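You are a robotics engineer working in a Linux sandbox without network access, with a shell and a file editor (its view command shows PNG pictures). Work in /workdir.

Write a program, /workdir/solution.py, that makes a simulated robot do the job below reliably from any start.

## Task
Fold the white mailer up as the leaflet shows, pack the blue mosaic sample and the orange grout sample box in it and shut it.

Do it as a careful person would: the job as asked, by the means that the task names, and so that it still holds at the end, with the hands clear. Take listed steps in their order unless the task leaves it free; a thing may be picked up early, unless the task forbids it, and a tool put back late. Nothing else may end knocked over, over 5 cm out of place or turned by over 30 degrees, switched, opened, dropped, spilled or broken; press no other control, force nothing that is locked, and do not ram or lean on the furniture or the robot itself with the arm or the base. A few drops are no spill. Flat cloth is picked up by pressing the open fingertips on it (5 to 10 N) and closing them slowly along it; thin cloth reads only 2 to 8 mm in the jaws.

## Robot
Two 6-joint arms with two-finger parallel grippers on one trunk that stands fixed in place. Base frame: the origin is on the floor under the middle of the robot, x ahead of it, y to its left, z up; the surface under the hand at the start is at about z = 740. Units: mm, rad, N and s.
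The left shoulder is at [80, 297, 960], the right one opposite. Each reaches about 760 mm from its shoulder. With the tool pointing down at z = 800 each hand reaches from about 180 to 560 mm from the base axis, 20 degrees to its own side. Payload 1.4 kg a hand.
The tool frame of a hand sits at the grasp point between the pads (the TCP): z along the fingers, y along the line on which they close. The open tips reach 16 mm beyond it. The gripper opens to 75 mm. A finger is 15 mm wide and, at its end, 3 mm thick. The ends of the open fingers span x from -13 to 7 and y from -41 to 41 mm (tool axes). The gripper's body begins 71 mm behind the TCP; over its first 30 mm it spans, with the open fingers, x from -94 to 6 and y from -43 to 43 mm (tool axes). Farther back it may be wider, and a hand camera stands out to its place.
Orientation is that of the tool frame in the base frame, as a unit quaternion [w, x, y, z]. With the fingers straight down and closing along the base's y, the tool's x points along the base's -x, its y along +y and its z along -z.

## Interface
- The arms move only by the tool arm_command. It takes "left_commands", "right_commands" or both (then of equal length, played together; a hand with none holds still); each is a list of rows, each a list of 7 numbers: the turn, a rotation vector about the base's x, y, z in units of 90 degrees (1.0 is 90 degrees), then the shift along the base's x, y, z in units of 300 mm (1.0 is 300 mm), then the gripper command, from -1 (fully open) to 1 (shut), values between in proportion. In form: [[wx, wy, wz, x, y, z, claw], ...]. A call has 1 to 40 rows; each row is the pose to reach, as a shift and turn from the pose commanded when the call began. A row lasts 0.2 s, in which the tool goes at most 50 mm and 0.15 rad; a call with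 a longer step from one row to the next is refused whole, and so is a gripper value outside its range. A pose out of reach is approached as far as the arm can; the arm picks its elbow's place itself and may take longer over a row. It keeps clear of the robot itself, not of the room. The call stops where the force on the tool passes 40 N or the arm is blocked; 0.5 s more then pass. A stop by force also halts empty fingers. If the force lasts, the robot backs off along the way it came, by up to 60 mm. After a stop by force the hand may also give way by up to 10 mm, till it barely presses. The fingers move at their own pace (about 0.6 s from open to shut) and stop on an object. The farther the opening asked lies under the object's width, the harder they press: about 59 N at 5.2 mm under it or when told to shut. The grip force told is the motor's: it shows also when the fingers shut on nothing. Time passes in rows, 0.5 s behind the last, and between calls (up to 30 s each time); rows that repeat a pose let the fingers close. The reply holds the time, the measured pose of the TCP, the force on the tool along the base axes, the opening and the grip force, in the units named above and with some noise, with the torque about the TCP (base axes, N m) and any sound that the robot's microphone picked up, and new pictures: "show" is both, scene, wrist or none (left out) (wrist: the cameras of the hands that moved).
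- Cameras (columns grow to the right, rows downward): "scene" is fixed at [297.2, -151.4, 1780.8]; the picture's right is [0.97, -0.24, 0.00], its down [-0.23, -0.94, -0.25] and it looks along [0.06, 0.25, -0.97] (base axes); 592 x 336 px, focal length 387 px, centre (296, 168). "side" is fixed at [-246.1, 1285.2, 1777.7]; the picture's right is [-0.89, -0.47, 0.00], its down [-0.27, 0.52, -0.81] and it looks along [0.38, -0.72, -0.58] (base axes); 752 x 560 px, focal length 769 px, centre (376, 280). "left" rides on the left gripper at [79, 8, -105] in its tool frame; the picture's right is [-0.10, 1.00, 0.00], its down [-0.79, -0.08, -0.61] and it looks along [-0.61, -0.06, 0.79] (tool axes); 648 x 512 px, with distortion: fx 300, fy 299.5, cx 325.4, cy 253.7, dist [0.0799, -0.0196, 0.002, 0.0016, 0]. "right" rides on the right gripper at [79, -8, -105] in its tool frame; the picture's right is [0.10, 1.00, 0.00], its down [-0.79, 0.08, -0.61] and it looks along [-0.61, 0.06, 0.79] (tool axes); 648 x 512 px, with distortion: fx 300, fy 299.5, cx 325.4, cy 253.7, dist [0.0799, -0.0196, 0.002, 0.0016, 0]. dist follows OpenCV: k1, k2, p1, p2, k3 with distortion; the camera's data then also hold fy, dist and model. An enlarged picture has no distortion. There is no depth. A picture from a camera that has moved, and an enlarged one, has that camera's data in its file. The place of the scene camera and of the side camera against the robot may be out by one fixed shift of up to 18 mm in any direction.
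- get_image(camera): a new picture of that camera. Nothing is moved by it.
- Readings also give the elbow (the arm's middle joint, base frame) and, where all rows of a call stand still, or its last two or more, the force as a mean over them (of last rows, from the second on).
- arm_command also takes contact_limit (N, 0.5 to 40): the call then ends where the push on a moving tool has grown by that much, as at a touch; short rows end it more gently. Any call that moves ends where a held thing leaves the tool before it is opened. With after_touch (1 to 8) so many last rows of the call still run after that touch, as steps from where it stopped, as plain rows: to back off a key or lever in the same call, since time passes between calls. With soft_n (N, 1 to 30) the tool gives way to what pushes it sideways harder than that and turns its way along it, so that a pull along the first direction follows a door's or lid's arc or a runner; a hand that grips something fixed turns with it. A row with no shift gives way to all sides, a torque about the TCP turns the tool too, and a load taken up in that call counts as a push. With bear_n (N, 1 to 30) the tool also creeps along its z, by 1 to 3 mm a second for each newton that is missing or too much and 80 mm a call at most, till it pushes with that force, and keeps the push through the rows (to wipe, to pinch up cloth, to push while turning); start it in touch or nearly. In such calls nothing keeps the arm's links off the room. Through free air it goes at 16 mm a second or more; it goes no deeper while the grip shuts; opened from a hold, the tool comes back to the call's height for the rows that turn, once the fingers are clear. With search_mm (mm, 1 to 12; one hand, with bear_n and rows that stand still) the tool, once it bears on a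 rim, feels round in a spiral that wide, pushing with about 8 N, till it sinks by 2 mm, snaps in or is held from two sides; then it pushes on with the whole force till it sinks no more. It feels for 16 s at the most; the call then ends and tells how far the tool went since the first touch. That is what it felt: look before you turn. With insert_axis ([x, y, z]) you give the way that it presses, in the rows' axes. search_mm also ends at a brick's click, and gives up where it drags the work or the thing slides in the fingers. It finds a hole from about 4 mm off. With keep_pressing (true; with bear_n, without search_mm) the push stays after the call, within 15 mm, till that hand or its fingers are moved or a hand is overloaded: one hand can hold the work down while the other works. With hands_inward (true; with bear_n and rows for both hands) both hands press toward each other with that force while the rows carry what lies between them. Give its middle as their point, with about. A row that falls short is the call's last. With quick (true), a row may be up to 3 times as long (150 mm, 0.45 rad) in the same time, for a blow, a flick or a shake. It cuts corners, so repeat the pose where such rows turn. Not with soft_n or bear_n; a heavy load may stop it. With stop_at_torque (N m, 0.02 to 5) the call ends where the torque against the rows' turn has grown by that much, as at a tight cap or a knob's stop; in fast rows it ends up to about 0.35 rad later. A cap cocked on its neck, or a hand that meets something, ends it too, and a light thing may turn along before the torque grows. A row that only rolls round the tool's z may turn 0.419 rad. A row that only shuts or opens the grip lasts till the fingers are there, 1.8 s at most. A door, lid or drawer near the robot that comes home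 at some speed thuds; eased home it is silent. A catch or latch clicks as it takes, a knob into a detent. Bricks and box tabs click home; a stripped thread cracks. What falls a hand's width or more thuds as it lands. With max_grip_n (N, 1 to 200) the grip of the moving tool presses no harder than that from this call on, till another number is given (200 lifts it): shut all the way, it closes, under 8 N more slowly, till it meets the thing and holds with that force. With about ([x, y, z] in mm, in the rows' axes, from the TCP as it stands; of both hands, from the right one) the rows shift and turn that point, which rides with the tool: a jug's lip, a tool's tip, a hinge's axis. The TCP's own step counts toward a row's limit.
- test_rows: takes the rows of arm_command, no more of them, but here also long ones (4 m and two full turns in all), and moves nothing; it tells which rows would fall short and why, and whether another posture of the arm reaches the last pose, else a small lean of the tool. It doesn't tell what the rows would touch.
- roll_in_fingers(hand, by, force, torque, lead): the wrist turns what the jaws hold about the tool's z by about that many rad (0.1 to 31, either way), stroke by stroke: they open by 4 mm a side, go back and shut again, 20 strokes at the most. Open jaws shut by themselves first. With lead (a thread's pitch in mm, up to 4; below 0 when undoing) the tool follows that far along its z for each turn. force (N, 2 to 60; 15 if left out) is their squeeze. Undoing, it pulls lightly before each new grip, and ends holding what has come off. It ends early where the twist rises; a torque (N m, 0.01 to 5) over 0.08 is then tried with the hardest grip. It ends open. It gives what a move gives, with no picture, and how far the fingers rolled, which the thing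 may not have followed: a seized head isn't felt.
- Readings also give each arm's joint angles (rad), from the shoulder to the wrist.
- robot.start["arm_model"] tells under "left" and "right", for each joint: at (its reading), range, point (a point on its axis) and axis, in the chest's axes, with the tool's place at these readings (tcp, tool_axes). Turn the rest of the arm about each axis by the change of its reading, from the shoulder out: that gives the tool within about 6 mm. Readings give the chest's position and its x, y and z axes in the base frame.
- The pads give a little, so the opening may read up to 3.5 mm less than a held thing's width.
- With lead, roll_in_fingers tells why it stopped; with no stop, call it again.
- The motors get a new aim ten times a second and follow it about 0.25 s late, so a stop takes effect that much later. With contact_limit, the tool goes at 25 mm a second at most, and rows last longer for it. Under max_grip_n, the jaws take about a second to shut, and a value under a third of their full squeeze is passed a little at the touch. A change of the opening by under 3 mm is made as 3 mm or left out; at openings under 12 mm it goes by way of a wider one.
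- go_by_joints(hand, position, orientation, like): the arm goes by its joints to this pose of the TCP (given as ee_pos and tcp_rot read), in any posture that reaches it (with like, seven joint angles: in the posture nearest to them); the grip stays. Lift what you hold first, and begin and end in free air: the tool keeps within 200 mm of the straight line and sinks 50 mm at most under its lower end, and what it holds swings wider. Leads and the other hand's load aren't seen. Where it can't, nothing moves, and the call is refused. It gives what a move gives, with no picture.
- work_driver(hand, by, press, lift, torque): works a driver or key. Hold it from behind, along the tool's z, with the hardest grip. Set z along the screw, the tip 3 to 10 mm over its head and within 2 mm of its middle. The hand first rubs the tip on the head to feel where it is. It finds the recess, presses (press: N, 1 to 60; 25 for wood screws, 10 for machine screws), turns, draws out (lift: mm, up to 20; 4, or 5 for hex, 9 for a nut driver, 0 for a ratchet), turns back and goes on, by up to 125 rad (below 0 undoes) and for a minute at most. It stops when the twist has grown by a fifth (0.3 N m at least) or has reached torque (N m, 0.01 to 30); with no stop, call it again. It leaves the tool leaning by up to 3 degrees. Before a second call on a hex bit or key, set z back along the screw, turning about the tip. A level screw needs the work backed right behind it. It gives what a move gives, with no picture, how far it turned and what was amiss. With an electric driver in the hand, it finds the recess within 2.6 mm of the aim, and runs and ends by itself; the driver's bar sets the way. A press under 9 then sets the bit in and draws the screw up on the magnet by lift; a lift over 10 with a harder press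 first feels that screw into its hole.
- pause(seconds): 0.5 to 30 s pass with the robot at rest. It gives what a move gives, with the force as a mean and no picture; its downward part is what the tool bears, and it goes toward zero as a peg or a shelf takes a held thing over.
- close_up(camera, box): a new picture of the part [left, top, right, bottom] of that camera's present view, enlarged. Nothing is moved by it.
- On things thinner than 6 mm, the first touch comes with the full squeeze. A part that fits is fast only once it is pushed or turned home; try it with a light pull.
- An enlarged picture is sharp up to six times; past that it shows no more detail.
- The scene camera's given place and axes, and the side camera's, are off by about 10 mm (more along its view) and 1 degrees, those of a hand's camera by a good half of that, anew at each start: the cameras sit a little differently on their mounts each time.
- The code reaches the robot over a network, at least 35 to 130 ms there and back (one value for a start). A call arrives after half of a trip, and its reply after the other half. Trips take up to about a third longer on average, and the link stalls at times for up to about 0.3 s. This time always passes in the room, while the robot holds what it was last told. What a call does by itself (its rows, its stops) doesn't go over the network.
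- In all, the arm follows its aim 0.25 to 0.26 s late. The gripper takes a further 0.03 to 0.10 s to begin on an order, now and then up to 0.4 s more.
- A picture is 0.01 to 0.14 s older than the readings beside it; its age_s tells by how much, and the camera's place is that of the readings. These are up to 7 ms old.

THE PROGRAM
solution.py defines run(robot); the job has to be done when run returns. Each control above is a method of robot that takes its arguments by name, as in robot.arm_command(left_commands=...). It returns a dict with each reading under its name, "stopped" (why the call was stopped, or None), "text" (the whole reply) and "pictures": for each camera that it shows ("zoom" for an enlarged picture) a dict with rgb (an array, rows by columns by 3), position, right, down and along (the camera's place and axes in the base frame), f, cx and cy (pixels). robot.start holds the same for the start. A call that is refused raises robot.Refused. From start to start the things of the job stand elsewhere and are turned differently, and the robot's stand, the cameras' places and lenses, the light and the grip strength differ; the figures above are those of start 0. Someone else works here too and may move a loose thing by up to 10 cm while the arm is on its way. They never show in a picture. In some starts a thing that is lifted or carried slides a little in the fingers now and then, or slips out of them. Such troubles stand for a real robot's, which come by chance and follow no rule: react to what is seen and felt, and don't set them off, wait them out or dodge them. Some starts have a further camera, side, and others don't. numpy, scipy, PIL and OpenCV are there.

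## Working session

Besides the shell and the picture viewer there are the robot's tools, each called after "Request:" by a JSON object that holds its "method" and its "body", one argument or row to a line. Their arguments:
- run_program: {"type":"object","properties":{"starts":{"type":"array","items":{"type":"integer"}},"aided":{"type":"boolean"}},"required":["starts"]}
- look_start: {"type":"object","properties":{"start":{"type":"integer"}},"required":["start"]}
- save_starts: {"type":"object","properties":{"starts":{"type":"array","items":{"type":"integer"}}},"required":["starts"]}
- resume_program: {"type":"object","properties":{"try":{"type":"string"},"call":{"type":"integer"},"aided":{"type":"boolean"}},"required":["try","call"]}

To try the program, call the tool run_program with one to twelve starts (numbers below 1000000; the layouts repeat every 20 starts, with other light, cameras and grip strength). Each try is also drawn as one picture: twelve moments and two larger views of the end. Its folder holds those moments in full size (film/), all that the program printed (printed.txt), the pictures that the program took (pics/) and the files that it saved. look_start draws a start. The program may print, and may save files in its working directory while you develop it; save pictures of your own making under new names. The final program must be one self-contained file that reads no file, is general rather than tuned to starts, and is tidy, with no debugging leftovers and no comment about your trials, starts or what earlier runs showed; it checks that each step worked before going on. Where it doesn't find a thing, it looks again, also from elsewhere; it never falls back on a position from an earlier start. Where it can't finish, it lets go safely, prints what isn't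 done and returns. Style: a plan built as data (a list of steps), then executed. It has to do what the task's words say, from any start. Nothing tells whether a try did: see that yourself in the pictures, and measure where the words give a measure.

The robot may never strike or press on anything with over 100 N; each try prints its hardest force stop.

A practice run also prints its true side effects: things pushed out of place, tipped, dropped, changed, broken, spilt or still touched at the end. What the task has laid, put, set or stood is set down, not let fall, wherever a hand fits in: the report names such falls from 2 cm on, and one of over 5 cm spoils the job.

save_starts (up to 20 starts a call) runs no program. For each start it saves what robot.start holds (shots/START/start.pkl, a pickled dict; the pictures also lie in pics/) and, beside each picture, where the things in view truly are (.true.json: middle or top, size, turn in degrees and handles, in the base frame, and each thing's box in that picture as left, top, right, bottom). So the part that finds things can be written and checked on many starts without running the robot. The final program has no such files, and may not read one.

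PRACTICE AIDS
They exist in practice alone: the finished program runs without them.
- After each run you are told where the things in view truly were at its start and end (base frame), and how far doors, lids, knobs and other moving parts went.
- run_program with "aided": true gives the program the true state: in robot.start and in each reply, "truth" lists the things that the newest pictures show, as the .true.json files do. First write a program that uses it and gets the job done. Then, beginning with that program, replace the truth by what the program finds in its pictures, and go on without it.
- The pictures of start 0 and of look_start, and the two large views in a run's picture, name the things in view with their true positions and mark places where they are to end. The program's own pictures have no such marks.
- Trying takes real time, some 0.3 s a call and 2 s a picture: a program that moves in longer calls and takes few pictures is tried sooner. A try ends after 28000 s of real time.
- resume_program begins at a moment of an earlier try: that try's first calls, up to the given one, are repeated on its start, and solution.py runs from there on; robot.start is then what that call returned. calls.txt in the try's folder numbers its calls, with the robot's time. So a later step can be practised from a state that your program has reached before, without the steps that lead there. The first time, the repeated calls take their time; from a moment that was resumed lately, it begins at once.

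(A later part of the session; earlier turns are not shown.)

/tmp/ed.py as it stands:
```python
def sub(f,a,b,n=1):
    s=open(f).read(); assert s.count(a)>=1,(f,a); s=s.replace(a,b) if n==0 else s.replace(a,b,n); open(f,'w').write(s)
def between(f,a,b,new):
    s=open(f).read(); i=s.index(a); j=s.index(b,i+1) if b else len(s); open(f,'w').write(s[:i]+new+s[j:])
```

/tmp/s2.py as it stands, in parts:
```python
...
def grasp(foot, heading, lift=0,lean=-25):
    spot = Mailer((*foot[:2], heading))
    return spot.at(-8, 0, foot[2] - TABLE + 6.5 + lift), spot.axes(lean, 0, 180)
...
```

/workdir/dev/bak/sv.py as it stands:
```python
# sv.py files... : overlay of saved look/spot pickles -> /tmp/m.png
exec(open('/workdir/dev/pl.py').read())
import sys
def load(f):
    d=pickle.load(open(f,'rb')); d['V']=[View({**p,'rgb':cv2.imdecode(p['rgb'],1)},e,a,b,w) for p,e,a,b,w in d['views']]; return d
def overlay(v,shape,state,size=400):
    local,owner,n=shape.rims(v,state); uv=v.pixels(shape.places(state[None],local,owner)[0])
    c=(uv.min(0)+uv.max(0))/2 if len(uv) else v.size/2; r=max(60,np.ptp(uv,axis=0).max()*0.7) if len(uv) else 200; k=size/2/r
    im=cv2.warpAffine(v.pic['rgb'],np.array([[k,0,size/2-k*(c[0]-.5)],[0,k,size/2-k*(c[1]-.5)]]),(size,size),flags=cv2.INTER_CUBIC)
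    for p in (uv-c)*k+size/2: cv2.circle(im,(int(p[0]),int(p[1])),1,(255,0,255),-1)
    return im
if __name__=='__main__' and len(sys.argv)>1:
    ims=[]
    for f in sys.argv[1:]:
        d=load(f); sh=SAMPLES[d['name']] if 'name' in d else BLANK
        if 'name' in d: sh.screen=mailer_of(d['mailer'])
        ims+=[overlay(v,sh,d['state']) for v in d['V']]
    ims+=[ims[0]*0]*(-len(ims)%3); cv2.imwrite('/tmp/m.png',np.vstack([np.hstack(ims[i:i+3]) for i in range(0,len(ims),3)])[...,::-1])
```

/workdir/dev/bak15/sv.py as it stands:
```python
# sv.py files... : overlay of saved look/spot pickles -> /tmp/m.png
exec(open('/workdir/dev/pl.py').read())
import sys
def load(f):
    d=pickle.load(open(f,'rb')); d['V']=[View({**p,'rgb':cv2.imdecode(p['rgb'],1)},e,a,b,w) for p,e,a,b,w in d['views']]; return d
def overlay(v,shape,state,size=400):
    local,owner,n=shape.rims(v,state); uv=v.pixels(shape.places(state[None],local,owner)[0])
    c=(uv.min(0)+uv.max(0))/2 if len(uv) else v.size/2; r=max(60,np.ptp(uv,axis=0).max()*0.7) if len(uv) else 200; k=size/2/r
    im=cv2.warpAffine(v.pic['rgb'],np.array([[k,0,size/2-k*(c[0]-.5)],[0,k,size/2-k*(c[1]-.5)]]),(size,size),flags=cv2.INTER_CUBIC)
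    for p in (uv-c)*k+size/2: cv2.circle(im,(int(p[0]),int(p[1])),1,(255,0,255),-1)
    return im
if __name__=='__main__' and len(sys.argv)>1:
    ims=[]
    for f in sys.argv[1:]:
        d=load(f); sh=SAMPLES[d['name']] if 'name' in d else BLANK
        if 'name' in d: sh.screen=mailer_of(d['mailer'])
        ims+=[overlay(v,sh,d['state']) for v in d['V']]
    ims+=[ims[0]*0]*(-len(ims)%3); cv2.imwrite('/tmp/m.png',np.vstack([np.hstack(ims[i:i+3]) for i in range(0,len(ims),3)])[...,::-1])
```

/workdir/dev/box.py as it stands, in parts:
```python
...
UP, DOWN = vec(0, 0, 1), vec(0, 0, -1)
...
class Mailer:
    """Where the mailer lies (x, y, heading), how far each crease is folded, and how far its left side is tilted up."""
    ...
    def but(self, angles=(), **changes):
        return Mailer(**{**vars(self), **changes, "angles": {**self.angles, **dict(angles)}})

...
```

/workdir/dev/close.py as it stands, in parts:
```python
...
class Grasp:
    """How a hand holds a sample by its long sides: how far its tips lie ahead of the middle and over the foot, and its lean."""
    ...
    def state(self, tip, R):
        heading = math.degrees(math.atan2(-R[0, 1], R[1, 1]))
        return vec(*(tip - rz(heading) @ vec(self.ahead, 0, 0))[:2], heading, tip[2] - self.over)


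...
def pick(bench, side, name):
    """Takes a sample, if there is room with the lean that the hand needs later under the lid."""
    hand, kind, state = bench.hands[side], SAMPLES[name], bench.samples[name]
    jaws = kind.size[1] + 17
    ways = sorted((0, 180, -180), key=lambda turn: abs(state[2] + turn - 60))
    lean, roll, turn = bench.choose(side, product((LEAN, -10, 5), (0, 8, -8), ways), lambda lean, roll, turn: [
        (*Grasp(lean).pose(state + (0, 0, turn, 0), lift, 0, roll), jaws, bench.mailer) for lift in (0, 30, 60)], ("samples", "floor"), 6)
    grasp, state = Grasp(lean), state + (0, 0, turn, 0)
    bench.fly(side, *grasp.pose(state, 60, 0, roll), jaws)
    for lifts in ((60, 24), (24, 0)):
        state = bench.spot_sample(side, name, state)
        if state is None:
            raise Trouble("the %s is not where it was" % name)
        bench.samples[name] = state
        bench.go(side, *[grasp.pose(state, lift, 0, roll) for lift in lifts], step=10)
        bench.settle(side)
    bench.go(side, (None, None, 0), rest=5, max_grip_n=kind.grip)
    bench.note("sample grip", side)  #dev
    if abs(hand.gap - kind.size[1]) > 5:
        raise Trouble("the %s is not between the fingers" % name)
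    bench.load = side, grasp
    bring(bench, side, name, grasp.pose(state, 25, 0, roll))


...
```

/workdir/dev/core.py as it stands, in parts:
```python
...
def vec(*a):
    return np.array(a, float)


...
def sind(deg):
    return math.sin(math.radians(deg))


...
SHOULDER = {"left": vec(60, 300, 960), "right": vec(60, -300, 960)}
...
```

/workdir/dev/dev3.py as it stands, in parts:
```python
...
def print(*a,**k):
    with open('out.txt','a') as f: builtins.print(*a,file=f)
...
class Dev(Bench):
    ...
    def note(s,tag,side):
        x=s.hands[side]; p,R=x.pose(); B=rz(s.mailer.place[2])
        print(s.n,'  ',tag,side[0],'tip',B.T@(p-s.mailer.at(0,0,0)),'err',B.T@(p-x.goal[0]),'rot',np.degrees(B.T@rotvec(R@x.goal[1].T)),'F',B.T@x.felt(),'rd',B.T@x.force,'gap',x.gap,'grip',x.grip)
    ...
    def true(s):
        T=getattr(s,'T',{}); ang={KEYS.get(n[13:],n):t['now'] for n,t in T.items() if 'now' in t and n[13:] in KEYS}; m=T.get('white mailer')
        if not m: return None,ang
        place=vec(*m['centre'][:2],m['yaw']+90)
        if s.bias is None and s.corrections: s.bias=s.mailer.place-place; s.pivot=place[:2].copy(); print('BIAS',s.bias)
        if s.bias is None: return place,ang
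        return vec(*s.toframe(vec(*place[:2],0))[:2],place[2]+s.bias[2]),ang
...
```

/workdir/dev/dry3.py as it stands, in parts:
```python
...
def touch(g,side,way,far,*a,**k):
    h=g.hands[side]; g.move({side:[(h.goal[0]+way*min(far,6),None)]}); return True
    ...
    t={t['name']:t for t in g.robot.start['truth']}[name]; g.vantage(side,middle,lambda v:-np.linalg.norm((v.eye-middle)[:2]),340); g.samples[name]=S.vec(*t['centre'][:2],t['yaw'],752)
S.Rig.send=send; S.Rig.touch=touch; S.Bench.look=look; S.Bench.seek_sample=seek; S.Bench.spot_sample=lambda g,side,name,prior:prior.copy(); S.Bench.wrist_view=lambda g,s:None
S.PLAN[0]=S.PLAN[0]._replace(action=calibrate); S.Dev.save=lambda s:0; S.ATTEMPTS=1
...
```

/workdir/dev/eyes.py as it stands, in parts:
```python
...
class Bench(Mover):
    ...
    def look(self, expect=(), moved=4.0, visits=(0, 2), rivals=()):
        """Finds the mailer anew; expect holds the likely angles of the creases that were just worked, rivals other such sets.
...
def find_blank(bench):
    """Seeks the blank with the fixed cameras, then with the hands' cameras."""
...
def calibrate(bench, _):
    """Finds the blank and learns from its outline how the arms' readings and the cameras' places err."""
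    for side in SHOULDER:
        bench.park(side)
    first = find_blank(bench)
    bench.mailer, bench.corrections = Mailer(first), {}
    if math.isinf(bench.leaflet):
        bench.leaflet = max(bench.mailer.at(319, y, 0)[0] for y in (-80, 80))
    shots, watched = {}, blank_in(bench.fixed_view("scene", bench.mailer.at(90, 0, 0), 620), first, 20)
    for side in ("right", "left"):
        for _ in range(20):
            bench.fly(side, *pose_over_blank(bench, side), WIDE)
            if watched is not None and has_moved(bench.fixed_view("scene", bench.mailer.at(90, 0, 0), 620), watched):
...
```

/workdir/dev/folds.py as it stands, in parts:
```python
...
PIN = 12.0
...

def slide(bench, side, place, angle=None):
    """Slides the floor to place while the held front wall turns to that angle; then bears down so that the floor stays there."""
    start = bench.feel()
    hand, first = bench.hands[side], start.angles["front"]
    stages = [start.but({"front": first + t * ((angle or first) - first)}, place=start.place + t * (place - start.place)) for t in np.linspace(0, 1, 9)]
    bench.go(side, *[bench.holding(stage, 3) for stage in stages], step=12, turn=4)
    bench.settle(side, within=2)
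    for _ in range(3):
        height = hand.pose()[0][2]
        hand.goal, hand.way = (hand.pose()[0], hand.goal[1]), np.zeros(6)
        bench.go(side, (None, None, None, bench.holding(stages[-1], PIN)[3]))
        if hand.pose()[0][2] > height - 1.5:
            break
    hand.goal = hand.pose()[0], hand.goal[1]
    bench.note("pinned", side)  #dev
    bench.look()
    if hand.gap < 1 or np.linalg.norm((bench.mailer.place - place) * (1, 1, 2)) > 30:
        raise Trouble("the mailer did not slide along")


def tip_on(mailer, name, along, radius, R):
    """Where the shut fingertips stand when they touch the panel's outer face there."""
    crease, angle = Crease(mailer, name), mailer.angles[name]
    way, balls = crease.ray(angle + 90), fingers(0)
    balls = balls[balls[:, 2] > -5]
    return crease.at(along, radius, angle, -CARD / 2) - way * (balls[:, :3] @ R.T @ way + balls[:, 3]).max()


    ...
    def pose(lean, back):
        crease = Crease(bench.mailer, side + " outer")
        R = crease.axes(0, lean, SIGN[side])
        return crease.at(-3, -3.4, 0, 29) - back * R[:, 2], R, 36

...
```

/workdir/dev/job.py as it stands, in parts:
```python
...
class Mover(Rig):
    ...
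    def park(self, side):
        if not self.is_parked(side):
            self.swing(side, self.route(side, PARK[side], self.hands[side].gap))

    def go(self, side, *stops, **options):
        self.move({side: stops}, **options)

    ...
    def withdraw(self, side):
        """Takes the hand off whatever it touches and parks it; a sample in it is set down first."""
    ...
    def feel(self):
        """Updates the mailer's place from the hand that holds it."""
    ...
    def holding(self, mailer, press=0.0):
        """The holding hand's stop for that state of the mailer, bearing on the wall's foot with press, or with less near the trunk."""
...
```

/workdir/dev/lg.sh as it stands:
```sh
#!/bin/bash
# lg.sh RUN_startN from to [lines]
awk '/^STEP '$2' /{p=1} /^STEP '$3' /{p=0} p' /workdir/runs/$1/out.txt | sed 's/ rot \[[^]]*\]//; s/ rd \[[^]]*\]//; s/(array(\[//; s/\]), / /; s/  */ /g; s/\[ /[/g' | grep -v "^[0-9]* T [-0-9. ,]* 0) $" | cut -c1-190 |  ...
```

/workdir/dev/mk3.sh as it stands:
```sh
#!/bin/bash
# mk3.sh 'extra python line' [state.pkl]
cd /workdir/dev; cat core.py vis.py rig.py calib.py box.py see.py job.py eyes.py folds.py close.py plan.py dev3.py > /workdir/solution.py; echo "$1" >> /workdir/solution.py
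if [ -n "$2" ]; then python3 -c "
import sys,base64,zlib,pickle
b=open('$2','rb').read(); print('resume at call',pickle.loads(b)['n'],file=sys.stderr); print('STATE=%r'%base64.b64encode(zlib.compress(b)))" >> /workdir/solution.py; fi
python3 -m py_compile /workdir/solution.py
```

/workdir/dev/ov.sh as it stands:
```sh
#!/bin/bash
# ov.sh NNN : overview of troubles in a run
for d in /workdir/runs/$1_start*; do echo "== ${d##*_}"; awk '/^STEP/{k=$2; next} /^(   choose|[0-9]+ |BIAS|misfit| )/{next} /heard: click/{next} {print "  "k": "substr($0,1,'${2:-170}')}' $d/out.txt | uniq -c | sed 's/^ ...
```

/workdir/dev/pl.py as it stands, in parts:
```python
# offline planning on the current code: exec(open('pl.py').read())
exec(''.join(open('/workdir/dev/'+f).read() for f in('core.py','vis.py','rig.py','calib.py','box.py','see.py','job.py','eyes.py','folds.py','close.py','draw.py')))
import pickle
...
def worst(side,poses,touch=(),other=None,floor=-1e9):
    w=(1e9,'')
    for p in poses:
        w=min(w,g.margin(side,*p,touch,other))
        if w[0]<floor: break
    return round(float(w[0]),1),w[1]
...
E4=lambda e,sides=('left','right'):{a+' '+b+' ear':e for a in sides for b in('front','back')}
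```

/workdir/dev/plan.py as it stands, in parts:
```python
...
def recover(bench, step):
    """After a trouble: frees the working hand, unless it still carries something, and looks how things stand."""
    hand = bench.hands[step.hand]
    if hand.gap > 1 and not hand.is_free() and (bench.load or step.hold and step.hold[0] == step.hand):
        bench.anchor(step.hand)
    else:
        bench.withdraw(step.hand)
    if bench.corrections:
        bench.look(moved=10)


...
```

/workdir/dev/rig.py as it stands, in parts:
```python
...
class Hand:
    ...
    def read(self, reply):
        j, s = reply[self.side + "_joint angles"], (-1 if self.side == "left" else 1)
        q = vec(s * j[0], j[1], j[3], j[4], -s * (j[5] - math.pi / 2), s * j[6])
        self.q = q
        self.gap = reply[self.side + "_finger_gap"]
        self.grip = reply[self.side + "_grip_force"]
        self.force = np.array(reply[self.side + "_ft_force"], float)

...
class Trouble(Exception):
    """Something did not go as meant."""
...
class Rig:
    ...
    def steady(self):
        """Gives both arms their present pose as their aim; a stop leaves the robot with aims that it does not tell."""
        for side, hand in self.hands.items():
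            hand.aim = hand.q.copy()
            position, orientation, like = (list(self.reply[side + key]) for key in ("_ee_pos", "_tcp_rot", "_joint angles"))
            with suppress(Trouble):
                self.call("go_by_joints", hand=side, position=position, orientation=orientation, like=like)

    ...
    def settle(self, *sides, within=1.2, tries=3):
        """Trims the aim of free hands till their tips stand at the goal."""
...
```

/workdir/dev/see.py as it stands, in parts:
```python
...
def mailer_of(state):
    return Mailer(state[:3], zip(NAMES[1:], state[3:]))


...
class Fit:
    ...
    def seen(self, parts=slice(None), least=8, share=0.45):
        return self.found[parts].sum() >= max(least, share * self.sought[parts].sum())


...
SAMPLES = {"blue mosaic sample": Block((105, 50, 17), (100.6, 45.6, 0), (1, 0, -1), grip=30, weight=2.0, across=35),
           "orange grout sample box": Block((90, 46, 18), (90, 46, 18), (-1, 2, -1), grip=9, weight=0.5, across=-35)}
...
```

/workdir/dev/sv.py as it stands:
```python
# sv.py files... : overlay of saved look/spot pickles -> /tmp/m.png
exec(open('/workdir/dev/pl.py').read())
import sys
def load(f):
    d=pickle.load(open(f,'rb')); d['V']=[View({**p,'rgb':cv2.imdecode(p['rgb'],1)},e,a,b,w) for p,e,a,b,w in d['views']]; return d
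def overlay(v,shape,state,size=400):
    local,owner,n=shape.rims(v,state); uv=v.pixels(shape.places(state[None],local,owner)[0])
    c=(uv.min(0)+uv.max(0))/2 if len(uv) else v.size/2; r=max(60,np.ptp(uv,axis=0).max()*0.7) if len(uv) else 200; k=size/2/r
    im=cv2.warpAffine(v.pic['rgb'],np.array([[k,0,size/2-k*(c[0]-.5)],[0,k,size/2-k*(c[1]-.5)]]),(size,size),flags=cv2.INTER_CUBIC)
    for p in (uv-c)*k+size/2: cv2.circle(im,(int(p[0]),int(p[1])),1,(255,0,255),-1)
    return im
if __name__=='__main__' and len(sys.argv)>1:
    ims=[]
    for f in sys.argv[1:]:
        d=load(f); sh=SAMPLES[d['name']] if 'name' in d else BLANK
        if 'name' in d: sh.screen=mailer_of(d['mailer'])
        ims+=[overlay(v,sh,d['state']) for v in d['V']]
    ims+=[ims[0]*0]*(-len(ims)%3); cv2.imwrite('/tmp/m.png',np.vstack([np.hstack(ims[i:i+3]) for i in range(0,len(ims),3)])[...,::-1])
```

```bash
cd /workdir/dev; cat > /tmp/e2.py <<'E'
exec(open('/tmp/ed.py').read())
between('folds.py','def slide(bench','def tip_on(','''def slide(bench, side, place, angle=None):
    """Slides the floor to place while the held front wall turns to that angle; then bears down so that the floor stays there."""
    hand = bench.hands[side]
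    for tolerance in (12, 30):
        start = bench.feel()
        first = start.angles["front"]
        stages = [start.but({"front": first + t * ((angle or first) - first)}, place=start.place + t * (place - start.place)) for t in np.linspace(0, 1, 9)]
        bench.go(side, *[bench.holding(stage, 3) for stage in stages], step=12, turn=4)
        bench.settle(side, within=2)
        for _ in range(3):
            height = hand.pose()[0][2]
            hand.goal, hand.way = (hand.pose()[0], hand.goal[1]), np.zeros(6)
            bench.go(side, (None, None, None, bench.holding(stages[-1], PIN)[3]))
            if hand.pose()[0][2] > height - 1.5:
                break
        hand.goal = hand.pose()[0], hand.goal[1]
        bench.note("pinned", side)  #dev
        if hand.gap < 1:
            break
        bench.look()
        if np.linalg.norm((bench.mailer.place - place) * (1, 1, 2)) < tolerance:
            return
    raise Trouble("the mailer did not slide along")


''')
sub('plan.py','''        bench.withdraw(step.hand)
    if bench.corrections:''','''        bench.withdraw(step.hand)
    if bench.held and bench.hands[bench.held[0]].gap > 1:
        bench.go(bench.held[0], bench.holding(bench.feel(), PIN), step=8, turn=3)
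    if bench.corrections:''')
sub('plan.py','"""After a trouble: frees the working hand, unless it still carries something, and looks how things stand."""','"""After a trouble: frees the working hand, unless it still carries something, lays a held mailer flat and looks how things stand."""')
sub('eyes.py','''    for side in SHOULDER:
        bench.park(side)
    first = find_blank(bench)''','''    bench.steady()
    for side in SHOULDER:
        bench.park(side)
    first = find_blank(bench)''')
sub('dry3.py','lambda g,side,name,prior:prior.copy()','lambda g,side,name,prior,rise=0:prior.copy()')
E
python3 /tmp/e2.py; cat pl.py; ./mk3.sh '' && python3 dry3.py 2 17 10 & sleep 3; python3 dry3.py 4 1 6; wait
```

```text
# offline planning on the current code: exec(open('pl.py').read())
exec(''.join(open('/workdir/dev/'+f).read() for f in('core.py','vis.py','rig.py','calib.py','box.py','see.py','job.py','eyes.py','folds.py','close.py','draw.py')))
import pickle
np.set_printoptions(precision=1,suppress=True,linewidth=200)
class _F: start=pickle.load(open('/workdir/shots/3/start.pkl','rb'))
g=Bench(_F); g.leaflet=640
def bal(side,tip,R,jaws):
    q=g.hands[side].posture(tip,R); return g.balls(side,q,jaws) if slack(q)>=0 else None
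def worst(side,poses,touch=(),other=None,floor=-1e9):
    w=(1e9,'')
    for p in poses:
        w=min(w,g.margin(side,*p,touch,other))
        if w[0]<floor: break
    return round(float(w[0]),1),w[1]
def pic(m,arms,az=150,el=28,text='',**k):
    return draw(m,{s:(g.hands[s].posture(t,R),j) for s,(t,R,j) in arms.items()},az,el,text=text,**k)
sh=lambda n:n.replace('left ','l ').replace('right ','r ')[:10]
def best(side,opts,poses,touch,other=None):
    b=(-999,'',None)
    for o in opts:
        r=worst(side,poses(*o),touch,other,b[0])
        if r[0]>b[0]: b=(*r,o)
    return b
E4=lambda e,sides=('left','right'):{a+' '+b+' ear':e for a in sides for b in('front','back')}
2 13s 21:5trunk [END 37 t=636 cpu 13]
17 12s 21:3trunk 22:2trunk [END 37 t=640 cpu 26]
10 13s [END 37 t=629 cpu 38]
4 16s 21:7trunk [END 37 t=632 cpu 16]
1 13s [END 37 t=632 cpu 29]
6 13s [END 37 t=627 cpu 42]
```

```bash
cd /workdir/dev; cat > /tmp/t9.py <<'E'
import sys,glob
sys.argv=sys.argv[:1]
exec(open('/workdir/dev/sv.py').read())
for f in sorted(glob.glob('/workdir/runs/07[67]_start*/spot_*.pkl')):
    d=load(f)
    if len(d['V'])>1 or len(d['prior'])<4: continue
    k=SAMPLES[d['name']]; k.screen=mailer_of(d['mailer']); inhand=d['prior'][3]>790
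    fit=k.fit(d['V'],d['prior'],15,8,8 if inhand else 1.5)
    e=None if d['err'] is None else d['err']+fit.state-d['state']
    print(f[14:-4],d['name'][:4],'hand' if inhand else 'z%.0f'%d['prior'][3],'%d/%d'%(fit.found.sum(),fit.sought.sum()),fit.seen(least=18,share=.5),'d',fit.state-d['prior'],'err',e,'was',d['err'])
E
python3 /tmp/t9.py
```

```text
076_start21/spot_471 blue z750 54/68 True d [-1.7  0.7  0.1  1.8] err [-1.5  0.7  0.5  0.6] was [-1.5  0.5  0.6  2.1]
076_start21/spot_486 blue hand 50/57 True d [ 0.3  0.5 -0.4  1.6] err [ 0.7 -0.5 -0.4  0.5] was [ 0.7 -0.5 -0.4  0.5]
076_start21/spot_499 blue z743 45/48 True d [-0.7 -1.3 -0.3  0.9] err [ 0.7 -0.9  0.5  1.4] was [11.6  1.8  0.5  2.2]
076_start21/spot_504 oran z752 66/68 True d [-0.8  3.3  0.  -0.9] err [-1.3  0.4  0.3 -0.8] was [-1.3  0.5  0.3 -1.4]
076_start21/spot_517 oran hand 41/44 True d [1.2 0.6 0.3 0.5] err [ 2.1 -0.8 -0.8 -0.7] was [ 2.1 -0.8 -0.8 -0.7]
076_start21/spot_528 oran z743 45/46 True d [-1.9 -0.4  0.5  1.2] err [-0.8 -1.4  0.3  1.2] was [-1.1 -1.5  0.3  2.2]
076_start24/spot_390 blue z751 54/68 True d [0.  3.4 0.7 1.8] err [1.5 1.7 0.8 1.7] was [1.6 1.4 1.1 3.1]
076_start24/spot_403 blue hand 50/55 True d [ 0.2  0.5 -0.5 -1.2] err [3.2 0.1 0.2 1.3] was [3.2 0.1 0.2 1.3]
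076_start24/spot_416 blue z743 45/50 True d [-2.3 -0.3 -0.3  1. ] err [2.8 0.1 0.2 1.5] was [2.3 0.  0.2 2.4]
076_start24/spot_420 oran z753 66/68 True d [-0.6  4.5  0.1 -0.7] err [ 1.8  3.1  0.4 -0.2] was [ 1.8  3.2  0.4 -0.6]
076_start24/spot_435 oran hand 41/50 True d [0.7 0.5 0.3 1. ] err [ 4.3  0.5 -0.1  1.4] was [ 4.3  0.5 -0.1  1.4]
076_start24/spot_443 oran z743 45/46 True d [-3.1 -1.1  0.5  1.2] err [ 2.5 -0.2  1.   1.2] was [ 1.9 -0.4  1.1  2.5]
076_start28/spot_414 blue z758 51/68 True d [-1.7 -3.   0.1  1.5] err [-4.3 -1.7 -0.2  7.8] was [-5.4  1.5 -0.   3.2]
076_start28/spot_428 blue hand 55/59 True d [ 1.   0.6 -0.2 -1.3] err [ 1.9 -0.3 -0.1  1.4] was [ 1.9 -0.3 -0.1  1.4]
076_start28/spot_441 blue z743 48/52 True d [ 0.7 -1.1 -0.1  1.2] err [ 1.1 -0.7  0.   1.7] was [12.8  2.   0.1  2.7]
076_start28/spot_453 oran z746 66/68 True d [1.1 6.2 0.3 2.9] err [-3.5  2.5 -0.4 -2.7] was [-3.5  2.3 -0.4 -0.6]
076_start28/spot_470 oran z751 66/68 True d [-0.6  4.5  0.2 -0.1] err [-4.1  3.  -0.4 -0.7] was [-4.1  3.  -0.4 -0.8]
076_start28/spot_482 oran hand 45/47 True d [-0.1  0.2  0.2  0.1] err [ 2.5 -1.3 -1.  -0.3] was [ 2.5 -1.3 -1.  -0.3]
076_start28/spot_494 oran z743 46/47 True d [-4.  -0.7  0.4  2. ] err [-0.3 -0.9  0.2  2. ] was [-0.7 -1.   0.1  3.6]
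077_start26/spot_405 blue z757 53/68 True d [ 2.  -1.4  0.1  0.8] err [ 1.4 -2.9  0.   6.5] was [ 1.4 -3.1  0.1  7.2]
077_start26/spot_420 blue hand 54/62 True d [ 3.6  1.5 -0.1 -6.9] err [ 2.4 -1.7  0.6  0.4] was [ 2.4 -1.7  0.6  0.4]
077_start26/spot_431 blue z743 49/52 True d [ 0.8 -2.3  0.3  0.3] err [ 0.7 -1.6 -0.3  0.8] was [ 0.5 -1.6 -0.3  1.1]
077_start26/spot_435 oran z747 66/68 True d [-0.5  2.5 -0.3  1.8] err [-0.8  0.2  0.  -3.6] was [-0.8  0.  -0.  -2.2]
077_start26/spot_450 oran z751 66/68 True d [ 0.5  5.9  0.  -0.2] err [-0.1  2.2  0.2 -1.3] was [-0.1  2.3  0.2 -1.5]
077_start26/spot_468 oran z751 40/68 True d [ 1.3 -0.7 -0.1 -2.2] err [ 0.3 -0.7  0.6  1.2] was [ 1.  -0.5  0.6 -1.3]
077_start26/spot_483 oran hand 16/51 False d [ 4.   2.3  1.  -2.8] err [ 5.   1.2  0.5 -2.6] was [ 5.   1.2  0.5 -2.6]
077_start26/spot_493 oran z743 44/46 True d [-1.8 -1.2  0.3  1.5] err [ 0.2 -1.9  0.3  1.5] was [-0.4 -2.   0.2  2.8]
077_start30/spot_426 blue z756 60/68 True d [ 2.3 -8.2  0.3  1.3] err [ 2.5 -7.3  0.8  5.7] was [ 2.5 -7.6  0.8  6.8]
077_start30/spot_442 blue hand 55/61 True d [ 8.2  2.5  0.3 -5.9] err [ 1.4 -0.7  0.7  1. ] was [ 1.4 -0.7  0.7  1. ]
077_start30/spot_452 blue z743 43/46 True d [-0.6 -0.9  0.2  0.9] err [ 1.8 -0.2  0.5  1.4] was [14.4  2.7  0.5  3.2]
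077_start30/spot_464 oran z747 67/68 True d [-1.1  4.1  0.   1.9] err [ 1.   2.9  0.7 -2.7] was [ 1.1  2.7  0.7 -1.4]
077_start30/spot_479 oran hand 42/43 True d [0.5 0.2 0.1 1.9] err [ 2.7 -1.2  0.5  0.6] was [ 2.7 -1.2  0.5  0.6]
077_start30/spot_490 oran z743 42/44 True d [-2.  -2.1 -0.2  1.6] err [ 1.2 -1.4  0.1  1.6] was [ 0.4 -1.6 -0.   3.1]
```

```bash
cd /workdir/dev; cat > /tmp/e3.py <<'E'
exec(open('/tmp/ed.py').read())
sub('close.py','for lifts in ((60, 24), (24, 0)):','for lifts in ((60, 24), (24, 2)):')
sub('close.py','''    bench.go(side, (None, None, 0), rest=5, max_grip_n=kind.grip)''','''    if not bench.touch(side, DOWN, 32, 4, 2):
        raise Trouble("nothing is felt under the %s" % name)
    bench.note("board %.1f" % state[3], side)  #dev
    state[3] = hand.pose()[0][2] - 6 * abs(sind(lean)) - jaws / 2 * abs(sind(roll))
    bench.go(side, grasp.pose(state, 0, 0, roll))
    bench.settle(side)
    bench.go(side, (None, None, 0), rest=5, max_grip_n=kind.grip)''')
E
python3 /tmp/e3.py; ./mk3.sh '' && python3 dry3.py 2
```

```text
2 13s 21:5trunk [END 37 t=640 cpu 14]
```

Request:
{"method": "run_program", "body": {
  "starts": [42,57,50,46],
  "aided": true
}}

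```text
start 42: the program ran to its end; ended at 960 s after 698 calls; force stops 0; side effects: none; picture: runs/082_start42/film.png
truly, at the start (base frame, mm): white mailer middle [301.0, 284.0, 741.0], turned -82.0 degrees; blue mosaic sample middle [230.0, -182.0, 760.0], turned -85.0 degrees; white mailer inside top [305.0, 285.0, 743.0], turned -82.0 degrees; orange grout sample box middle [319.0, -177.0, 761.0], turned -90.0 degrees; white mailer right inner wall middle [331.0, 82.0, 741.0], turned to 0.0 degrees (shut 90.0, open 0.0); white mailer right wall top middle [326.0, 116.0, 741.0], turned to 0.0 degrees (shut 90.0, open 0.0); sample board middle [274.0, -180.0, 746.0], turned -87.0 degrees; white mailer right front ear middle [226.0, 143.0, 741.0], turned to -0.0 degrees (shut 90.0, open 0.0); white mailer right outer wall middle [321.0, 151.0, 741.0], turned to 0.0 degrees (shut 90.0, open 0.0); white mailer back wall middle [396.0, 298.0, 741.0], turned to -0.0 degrees (shut 90.0, open 0.0); white mailer front wall middle [207.0, 270.0, 741.0], turned to 0.0 degrees (shut 90.0, open 0.0); white mailer left outer wall middle [281.0, 418.0, 741.0], turned to 0.0 degrees (shut 90.0, open 0.0); white mailer left back ear middle [375.0, 425.0, 741.0], turned to 0.0 degrees (shut 90.0, open 0.0); white mailer left front ear middle [189.0, 398.0, 741.0], turned to -0.0 degrees (shut 90.0, open 0.0); white mailer left wall top middle [276.0, 452.0, 741.0], turned to 0.0 degrees (shut 90.0, open 0.0); white mailer right back ear middle [413.0, 171.0, 741.0], turned to 0.0 degrees (shut 90.0, open 0.0)
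truly, at the end (base frame, mm): white mailer middle [359.0, 101.0, 741.0], turned -87.0 degrees; blue mosaic sample middle [360.0, 135.0, 751.0], turned -179.0 degrees; white mailer inside top [363.0, 102.0, 743.0], turned -87.0 degrees; orange grout sample box middle [362.0, 67.0, 752.0], turned -176.0 degrees; blue work shorts middle [364.0, -368.0, 772.0], its own corners (two of the hem, then the upper outer ends) [[404.0, -320.0, 741.0], [294.0, -340.0, 741.0], [277.0, -317.0, 766.0], [407.0, -277.0, 745.0]], the middle of its top edge [279.0, -360.0, 785.0], 20% lying open
truly, parts that move: white mailer right inner wall turns from 90 (shut) to 0 (open) degrees: 0 at the start, 0 to 110.1 on the way, 90.1 at the end; white mailer right wall top turns from 90 (shut) to 0 (open) degrees: 0 at the start, 0 to 99 on the way, 89.2 at the end; white mailer right front ear turns from 90 (shut) to 0 (open) degrees: -0 at the start, -0 to 163.8 on the way, 89.6 at the end; white mailer right outer wall turns from 90 (shut) to 0 (open) degrees: 0 at the start, 0 to 90.5 on the way, 89.6 at the end; white mailer back wall turns from 90 (shut) to 0 (open) degrees: -0 at the start, -0 to 147.2 on the way, 91.1 at the end; white mailer front wall turns from 90 (shut) to 0 (open) degrees: 0 at the start, 0 to 89.5 on the way, 89.3 at the end; white mailer left outer wall turns from 90 (shut) to 0 (open) degrees: 0 at the start, -1.9 to 90.4 on the way, 89.6 at the end; white mailer left back ear turns from 90 (shut) to 0 (open) degrees: 0 at the start, -27.9 to 149.6 on the way, 89.6 at the end

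start 57: the program ran to its end; ended at 676 s after 496 calls; force stops 0; side effects: none; picture: runs/082_start57/film.png
truly, at the start (base frame, mm): white mailer middle [296.0, 219.0, 741.0], turned -84.0 degrees; blue mosaic sample middle [244.0, -138.0, 760.0], turned 162.0 degrees; white mailer inside top [300.0, 220.0, 743.0], turned -84.0 degrees; orange grout sample box middle [213.0, -222.0, 761.0], turned 157.0 degrees; white mailer right inner wall middle [316.0, 16.0, 741.0], turned to 0.0 degrees (shut 90.0, open 0.0); white mailer back wall middle [391.0, 229.0, 741.0], turned to -0.0 degrees (shut 90.0, open 0.0); white mailer left outer wall middle [283.0, 354.0, 741.0], turned to 0.0 degrees (shut 90.0, open 0.0); white mailer right wall top middle [313.0, 50.0, 741.0], turned to 0.0 degrees (shut 90.0, open 0.0); white mailer front wall middle [201.0, 210.0, 741.0], turned to 0.0 degrees (shut 90.0, open 0.0); sample board middle [228.0, -180.0, 746.0], turned 160.0 degrees; white mailer left back ear middle [377.0, 357.0, 741.0], turned to 0.0 degrees (shut 90.0, open 0.0); white mailer right outer wall middle [310.0, 85.0, 741.0], turned to 0.0 degrees (shut 90.0, open 0.0); white mailer left wall top middle [280.0, 388.0, 741.0], turned to 0.0 degrees (shut 90.0, open 0.0); white mailer right front ear middle [215.0, 82.0, 741.0], turned to -0.0 degrees (shut 90.0, open 0.0); white mailer left front ear middle [190.0, 338.0, 741.0], turned to -0.0 degrees (shut 90.0, open 0.0); white mailer right back ear middle [403.0, 101.0, 741.0], turned to 0.0 degrees (shut 90.0, open 0.0)
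truly, at the end (base frame, mm): white mailer middle [379.0, 113.0, 741.0], turned -74.0 degrees; blue mosaic sample middle [376.0, 148.0, 751.0], turned -164.0 degrees; white mailer inside top [383.0, 114.0, 743.0], turned -74.0 degrees; orange grout sample box middle [213.0, -222.0, 761.0], turned 157.0 degrees; blue work shorts middle [364.0, -418.0, 772.0], its own corners (two of the hem, then the upper outer ends) [[404.0, -370.0, 741.0], [294.0, -390.0, 741.0], [277.0, -367.0, 766.0], [407.0, -327.0, 745.0]], the middle of its top edge [279.0, -410.0, 785.0], 20% lying open; white mailer left lid wing middle [411.0, 242.0, 868.0], turned to 0.1 degrees (shut 90.0, open 0.0); white mailer left wall top middle [352.0, 210.0, 805.0], turned to 81.2 degrees (shut 90.0, open 0.0)
truly, parts that move: white mailer right inner wall turns from 90 (shut) to 0 (open) degrees: 0 at the start, 0 to 109.3 on the way, 87.5 at the end; white mailer back wall turns from 90 (shut) to 0 (open) degrees: -0 at the start, -0.2 to 147 on the way, 89.4 at the end; white mailer left outer wall turns from 90 (shut) to 0 (open) degrees: 0 at the start, -1.4 to 90.5 on the way, 89.6 at the end; white mailer right wall top turns from 90 (shut) to 0 (open) degrees: 0 at the start, 0 to 99.2 on the way, 91.8 at the end; white mailer front wall turns from 90 (shut) to 0 (open) degrees: 0 at the start, -0.2 to 89.8 on the way, 89.3 at the end; white mailer left back ear turns from 90 (shut) to 0 (open) degrees: 0 at the start, -27.5 to 158.5 on the way, 89.6 at the end; white mailer right outer wall turns from 90 (shut) to 0 (open) degrees: 0 at the start, 0 to 90.4 on the way, 89.6 at the end; white mailer left wall top turns from 90 (shut) to 0 (open) degrees: 0 at the start, 0 to 92.3 on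 the way, 81.2 at the end

start 50: the program ran to its end; ended at 947 s after 679 calls; force stops 0; side effects: none; picture: runs/082_start50/film.png
truly, at the start (base frame, mm): white mailer middle [465.0, 157.0, 741.0], turned -61.0 degrees; blue mosaic sample middle [429.0, -174.0, 760.0], turned -90.0 degrees; white mailer inside top [469.0, 159.0, 743.0], turned -61.0 degrees; orange grout sample box middle [519.0, -177.0, 761.0], turned -95.0 degrees; white mailer left inner wall middle [367.0, 336.0, 741.0], turned to 0.0 degrees (shut 90.0, open 0.0); white mailer left wall top middle [384.0, 306.0, 741.0], turned to 0.0 degrees (shut 90.0, open 0.0); white mailer left outer wall middle [400.0, 275.0, 741.0], turned to 0.0 degrees (shut 90.0, open 0.0); blue work shorts middle [564.0, -368.0, 772.0], its own corners (two of the hem, then the upper outer ends) [[604.0, -320.0, 741.0], [494.0, -340.0, 741.0], [477.0, -317.0, 766.0], [607.0, -277.0, 745.0]], the middle of its top edge [479.0, -360.0, 785.0], 20% lying open; white mailer left front ear middle [321.0, 224.0, 741.0], turned to -0.0 degrees (shut 90.0, open 0.0); white mailer left back ear middle [486.0, 315.0, 741.0], turned to 0.0 degrees (shut 90.0, open 0.0); sample board middle [474.0, -176.0, 746.0], turned -92.0 degrees; white mailer left lid wing middle [577.0, 350.0, 741.0], turned to 0.0 degrees (shut 90.0, open 0.0)
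truly, at the end (base frame, mm): white mailer middle [361.0, 102.0, 741.0], turned -85.0 degrees; blue mosaic sample middle [363.0, 137.0, 751.0], turned -175.0 degrees; white mailer inside top [365.0, 103.0, 743.0], turned -85.0 degrees; orange grout sample box middle [369.0, 69.0, 752.0], turned -175.0 degrees
truly, parts that move: white mailer left inner wall turns from 90 (shut) to 0 (open) degrees: 0 at the start, 0 to 111.8 on the way, 92.7 at the end; white mailer left wall top turns from 90 (shut) to 0 (open) degrees: 0 at the start, 0 to 97.4 on the way, 86.6 at the end; white mailer left outer wall turns from 90 (shut) to 0 (open) degrees: 0 at the start, -1.4 to 90.5 on the way, 89.6 at the end; white mailer left front ear turns from 90 (shut) to 0 (open) degrees: -0 at the start, -0 to 156.3 on the way, 89.7 at the end; white mailer left back ear turns from 90 (shut) to 0 (open) degrees: 0 at the start, -27.7 to 154.6 on the way, 89.6 at the end; white mailer left lid wing turns from 90 (shut) to 0 (open) degrees: 0 at the start, 0 to 159.8 on the way, 93.6 at the end; white mailer front wall turns from 90 (shut) to 0 (open) degrees: 0 at the start, -0.3 to 89.5 on the way, 89.3 at the end; white mailer right front ear turns from 90 (shut) to 0 (open) degrees: -0 at the start, -0 to 158.5 on the way, 89.6 at the end

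start 46: the program ran to its end; ended at 908 s after 663 calls; force stops 0; side effects: none; picture: runs/082_start46/film.png
truly, at the start (base frame, mm): white mailer middle [389.0, 150.0, 741.0], turned -96.0 degrees; blue mosaic sample middle [403.0, -182.0, 760.0], turned -83.0 degrees; white mailer inside top [393.0, 149.0, 743.0], turned -96.0 degrees; orange grout sample box middle [493.0, -174.0, 761.0], turned -88.0 degrees; white mailer front wall middle [294.0, 160.0, 741.0], turned to 0.0 degrees (shut 90.0, open 0.0); white mailer left outer wall middle [404.0, 284.0, 741.0], turned to 0.0 degrees (shut 90.0, open 0.0); white mailer left front ear middle [309.0, 288.0, 741.0], turned to -0.0 degrees (shut 90.0, open 0.0); white mailer back wall middle [484.0, 139.0, 741.0], turned to -0.0 degrees (shut 90.0, open 0.0); white mailer right outer wall middle [374.0, 16.0, 741.0], turned to 0.0 degrees (shut 90.0, open 0.0); white mailer right front ear middle [281.0, 32.0, 741.0], turned to -0.0 degrees (shut 90.0, open 0.0); white mailer left wall top middle [408.0, 319.0, 741.0], turned to 0.0 degrees (shut 90.0, open 0.0); white mailer left back ear middle [497.0, 267.0, 741.0], turned to 0.0 degrees (shut 90.0, open 0.0); white mailer right wall top middle [371.0, -19.0, 741.0], turned to 0.0 degrees (shut 90.0, open 0.0); white mailer left inner wall middle [411.0, 353.0, 741.0], turned to 0.0 degrees (shut 90.0, open 0.0); white mailer right back ear middle [469.0, 12.0, 741.0], turned to 0.0 degrees (shut 90.0, open 0.0); white mailer right inner wall middle [367.0, -53.0, 741.0], turned to 0.0 degrees (shut 90.0, open 0.0)
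truly, at the end (base frame, mm): white mailer middle [364.0, 98.0, 741.0], turned -84.0 degrees; blue mosaic sample middle [365.0, 132.0, 751.0], turned -174.0 degrees; white mailer inside top [368.0, 98.0, 743.0], turned -84.0 degrees; orange grout sample box middle [372.0, 65.0, 752.0], turned -174.0 degrees; blue work shorts middle [514.0, -368.0, 772.0], its own corners (two of the hem, then the upper outer ends) [[554.0, -320.0, 741.0], [444.0, -340.0, 741.0], [427.0, -317.0, 766.0], [557.0, -277.0, 745.0]], the middle of its top edge [429.0, -360.0, 785.0], 20% lying open
truly, parts that move: white mailer front wall turns from 90 (shut) to 0 (open) degrees: 0 at the start, -0.2 to 89.5 on the way, 89.3 at the end; white mailer left outer wall turns from 90 (shut) to 0 (open) degrees: 0 at the start, -1.9 to 90.5 on the way, 89.6 at the end; white mailer left front ear turns from 90 (shut) to 0 (open) degrees: -0 at the start, -0 to 155.9 on the way, 89.6 at the end; white mailer back wall turns from 90 (shut) to 0 (open) degrees: -0 at the start, -0 to 147.8 on the way, 91 at the end; white mailer right outer wall turns from 90 (shut) to 0 (open) degrees: 0 at the start, 0 to 90.4 on the way, 89.6 at the end; white mailer right front ear turns from 90 (shut) to 0 (open) degrees: -0 at the start, -0 to 152.2 on the way, 89.6 at the end; white mailer left wall top turns from 90 (shut) to 0 (open) degrees: 0 at the start, 0 to 97 on the way, 88.5 at the end; white mailer left back ear turns from 90 (shut) to 0 (open) degrees: 0 at the start, -29.4 to 156.9 on the way, 89.6 at the end
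```

```bash
cd /workdir/dev; ./ov.sh 082; for s in 42 57 50 46; do tail -3 ../runs/082_start$s/out.txt | cut -c1-220; done; ./lg.sh 082_start57 21 23 80
```

```text
== start42
1   11: TEXT 275 ['stopped in row 2 (left hand): the held thing left the tool; the commanded pose is now the measured one']
1   21: TEXT 444 ['stopped in row 1 (right hand): the held thing left the tool; the commanded pose is now the measured one']
1   21: pack the blue mosaic sample: stopped in row 1 (right hand): the held thing left the tool; the commanded pose is now the measured one
1   36: END 37 t=960 cpu 57
== start46
1   36: END 37 t=908 cpu 55
== start50
1   36: TEXT 657 ['stopped in row 2 (right hand): the held thing left the tool; the commanded pose is now the measured one']
1   36: END 37 t=946 cpu 53
== start57
1   11: TEXT 275 ['stopped in row 3 (left hand): the held thing left the tool; the commanded pose is now the measured one']
4   22: pack the orange grout sample box: the right hand has no room to work (trunk)
1   22: FAILED 22
1   22: END 22 t=676 cpu 46
693 t=947 look 3 313/443 [374.7  98.6   3.3] err [-0.7 -0.7  0. ] dbt 0.9 L=99(91)~2 Fl=77(89) LT=90(86) LI=28(93)
698    T end (array([ 0.7, -0.3, -0. ]), 0) 
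END 37 t=960 cpu 57
FAILED 22
496    T end (array([-0.1, -0.8, -0. ]), 0) 
END 22 t=676 cpu 46
674 t=934 look 3 245/332 [371.8 102.    4.8] err [-1.3  1.7  0.7] dbt 0.9 L=90(91)~1 Fl=70(89)
679    T end (array([ 1.3, -1.7, -0.7]), 0) 
END 37 t=946 cpu 53
658 t=897 look 3 240/276 [369.   97.3   5.1] err [-1.5  0.1  0.3] dbt 1.0 L=90(91)~0 Fl=88(?) LI=84(91)
663    T end (array([ 1.5, -0.1, -0.3]), 0) 
END 37 t=908 cpu 55
STEP 21 pack the blue mosaic sample call 418
 choose right 1 ('trunk', (5, 0, 0))
421 spot blue 60/68 [230.8 -139.6 -18.8 751. ] err [3.4 -0.8 0.5 -0.5] 0
424 spot blue 60/68 [231. -139.7 -18.7 752. ] err [3.5 -0.9 0.5 0.5] 0
440 board 752.0 r tip [-188. -172.2 18.4] err [0. 0. 0.] F [3.5 2. -4.3] gap 67.3 grip 0.4
445 sample grip r tip [-200. -193.2 25.1] err [2.5 -1.6 0.8] F [-0.3 0.2 -1.6] gap 49.6 grip 29.8
450 t=617 look 3 191/218 [370.1 108.6 14.7] err [2.3 -0.6 -0. ] dbt 1.1 LT=90(81)
451 over the box {'ahead': -8.0, 'over': 6.5, 'lean': 5} r tip [-3.1 37.1 114. ] err [0.9 2.1 7.2] F [0.1 -0.2 -0.1] gap 49.6 grip 29.9
452 T over -2.3, 0.6, 0. 0) 
467 set down r tip [-2. 36.6 12.4] err [2. 1.6 2.9] F [0.5 0.6 -8. ] gap 49.6 grip 30.5
470 spot blue 48/52 [368.1 144.1 14.9 743.4] err [2.6 -0.2 0.1 0.9] 0
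473 t=641 look 3 213/265 [370.2 110.2 14.8] err [2.5 0.9 -0. ] dbt 1.1 LT=90(81) LI=90(98)
STEP 22 pack the orange grout sample box call 473
pack the orange grout sample box: the right hand has no room to work (trunk)
476 t=650 look 2 179/191 [367.9 110.2 14.8] err [0.1 0.9 -0. ] dbt 2.1 LT=90(81)
480 spot oran 170/181 [197.5 -223.9 -23.7 755.1] err [2.8 -1.8 0.6 3.1] 0
pack the orange grout sample box: the right hand has no room to work (trunk)
483 t=658 look 2 180/191 [367.9 110.1 14.8] err [0.1 0.8 0. ] dbt 2.1 LT=90(81)
487 spot oran 172/182 [197.5 -224.4 -23.6 755. ] err [2.9 -2.3 0.6 3. ] 0
pack the orange grout sample box: the right hand has no room to work (trunk)
490 t=666 look 2 180/191 [367.9 110.1 14.8] err [0.1 0.8 0. ] dbt 2.1 LT=90(81)
494 spot oran 135/142 [197.6 -223.5 -23.7 753.6] err [3. -1.4 0.5 1.6] 0
pack the orange grout sample box: the right hand has no room to work (trunk)
FAILED 22
496 T end -0.1, -0.8, -0. 0) 
END 22 t=676 cpu 46
```

```bash
cd /workdir/dev; grep -h BIAS ../runs/07[67]_start*/out.txt ../runs/082*/out.txt; python3 - <<'E'
import json,glob
for n in range(20):
    T={t['name']:t for f in glob.glob(f'/workdir/shots/{n}/pics/*.true.json') for t in json.load(open(f))['things']}
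    print(n,[(k[:4],[round(v) for v in T[k]['centre'][:2]],round(T[k]['yaw'])) for k in ('blue mosaic sample','orange grout sample box','blue work shorts') if k in T], T.get('sample board',{}).get('size'))
E
cat > /tmp/t5.py <<'E'
exec(open('/workdir/dev/pl.py').read())
m=Mailer((370,108,14),{**E4(90),'front':90,'back':88,**{s+' '+p:90 for s in('left','right') for p in('outer','top','inner')}})
for st in [(195,-224,-24,752),(180,-224,-24,752),(200,-182,95,752),(190,-182,60,752)]:
  print(st)
  for turn in (0,180,-180)[:2]:
   for ahead in (-8,5,18):
    row=[]
    for lean in (-25,-10,5,15,25):
      G=Grasp(lean); G.ahead=ahead
      row.append(max(worst('right',[(*G.pose(vec(*st)+(0,0,turn,0),l,0,roll),63,m) for l in (0,30,60)],('samples','floor')) for roll in (0,8,-8)))
    print('  ',turn,ahead,row)
E
python3 /tmp/t5.py
```

```text
BIAS [-10.5   8.6   1.7]
BIAS [15.1 -3.2  0.3]
BIAS [0.5 5.7 0.8]
BIAS [ 7.6 -1.1 -1.2]
BIAS [-6.9  0.9  0.8]
BIAS [12.4 -2.7 -0.7]
BIAS [-9.2  3.2  0.1]
BIAS [15.3 -3.1  0.3]
BIAS [ 7.6 -1.2 -1.1]
BIAS [12.8 -4.1 -0.9]
BIAS [-7.3 -2.4 -1.2]
BIAS [15.6 -3.   0.3]
BIAS [ 7.6 -1.3 -1.2]
BIAS [12.9 -3.2 -0.9]
BIAS [-8.9 -2.  -1.2]
(195, -224, -24, 752)
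   0 -8 [(-60.0, 'trunk'), (-42.2, 'trunk'), (-22.0, 'trunk'), (-9.9, 'trunk'), (1.9, 'trunk')]
   0 5 [(-53.1, 'trunk'), (-21.5, 'trunk'), (2.0, 'trunk'), (12.4, 'trunk'), (23.3, 'trunk')]
   0 18 [(-53.1, 'trunk'), (-21.6, 'trunk'), (1.9, 'trunk'), (13.6, 'trunk'), (28.1, 'table')]
   180 -8 [(-132.9, 'reach'), (-106.7, 'reach'), (-70.1, 'trunk'), (-82.0, 'trunk'), (-82.0, 'trunk')]
   180 5 [(-128.3, 'reach'), (-100.2, 'reach'), (-90.2, 'trunk'), (-103.2, 'trunk'), (-109.3, 'trunk')]
   180 18 [(-123.2, 'reach'), (-106.1, 'reach'), (-130.9, 'trunk'), (-141.8, 'trunk'), (-149.9, 'trunk')]
(180, -224, -24, 752)
   0 -8 [(-114.8, 'trunk'), (-102.2, 'trunk'), (-82.0, 'trunk'), (-69.9, 'trunk'), (-58.1, 'trunk')]
   0 5 [(-72.2, 'trunk'), (-54.7, 'trunk'), (-34.5, 'trunk'), (-22.4, 'trunk'), (-10.6, 'trunk')]
   0 18 [(-53.0, 'trunk'), (-21.5, 'trunk'), (1.8, 'trunk'), (12.4, 'trunk'), (22.1, 'trunk')]
   180 -8 [(-130.0, 'reach'), (-101.5, 'reach'), (-101.1, 'trunk'), (-114.0, 'trunk'), (-119.5, 'trunk')]
   180 5 [(-124.8, 'reach'), (-100.3, 'reach'), (-142.1, 'trunk'), (-154.3, 'trunk'), (-160.8, 'trunk')]
   180 18 [(-119.1, 'reach'), (-155.0, 'trunk'), (-170.2, 'trunk'), (-182.9, 'trunk'), (-188.0, 'trunk')]
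(200, -182, 95, 752)
   0 -8 [(-43.9, 'trunk'), (-46.4, 'trunk'), (-48.7, 'trunk'), (-49.9, 'trunk'), (-50.9, 'trunk')]
   0 5 [(-48.4, 'trunk'), (-51.0, 'trunk'), (-53.2, 'trunk'), (-54.4, 'trunk'), (-55.4, 'trunk')]
   0 18 [(-53.0, 'trunk'), (-55.5, 'trunk'), (-57.7, 'trunk'), (-58.9, 'trunk'), (-59.9, 'trunk')]
   180 -8 [(-129.5, 'reach'), (-105.7, 'reach'), (-47.2, 'trunk'), (-45.9, 'trunk'), (-44.5, 'trunk')]
   180 5 [(-125.3, 'reach'), (-100.0, 'reach'), (-42.7, 'trunk'), (-41.3, 'trunk'), (-40.0, 'trunk')]
   180 18 [(-120.8, 'reach'), (-40.2, 'trunk'), (-38.2, 'trunk'), (-36.8, 'trunk'), (-35.4, 'trunk')]
(190, -182, 60, 752)
   0 -8 [(-107.8, 'trunk'), (-96.8, 'trunk'), (-85.1, 'trunk'), (-78.4, 'trunk'), (-71.9, 'trunk')]
   0 5 [(-81.8, 'trunk'), (-70.8, 'trunk'), (-59.1, 'trunk'), (-52.4, 'trunk'), (-45.9, 'trunk')]
   0 18 [(-55.8, 'trunk'), (-44.8, 'trunk'), (-33.1, 'trunk'), (-26.4, 'trunk'), (-19.9, 'trunk')]
   180 -8 [(-175.9, 'reach'), (-163.8, 'reach'), (-147.7, 'reach'), (-133.6, 'reach'), (-115.7, 'reach')]
   180 5 [(-174.0, 'reach'), (-160.6, 'reach'), (-142.0, 'reach'), (-125.1, 'reach'), (-107.3, 'reach')]
   180 18 [(-171.8, 'reach'), (-156.8, 'reach'), (-135.2, 'reach'), (-115.0, 'reach'), (-121.7, 'reach')]Traceback (most recent call last):
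  File "<stdin>", line 4, in <module>
KeyError: 'yaw'
```

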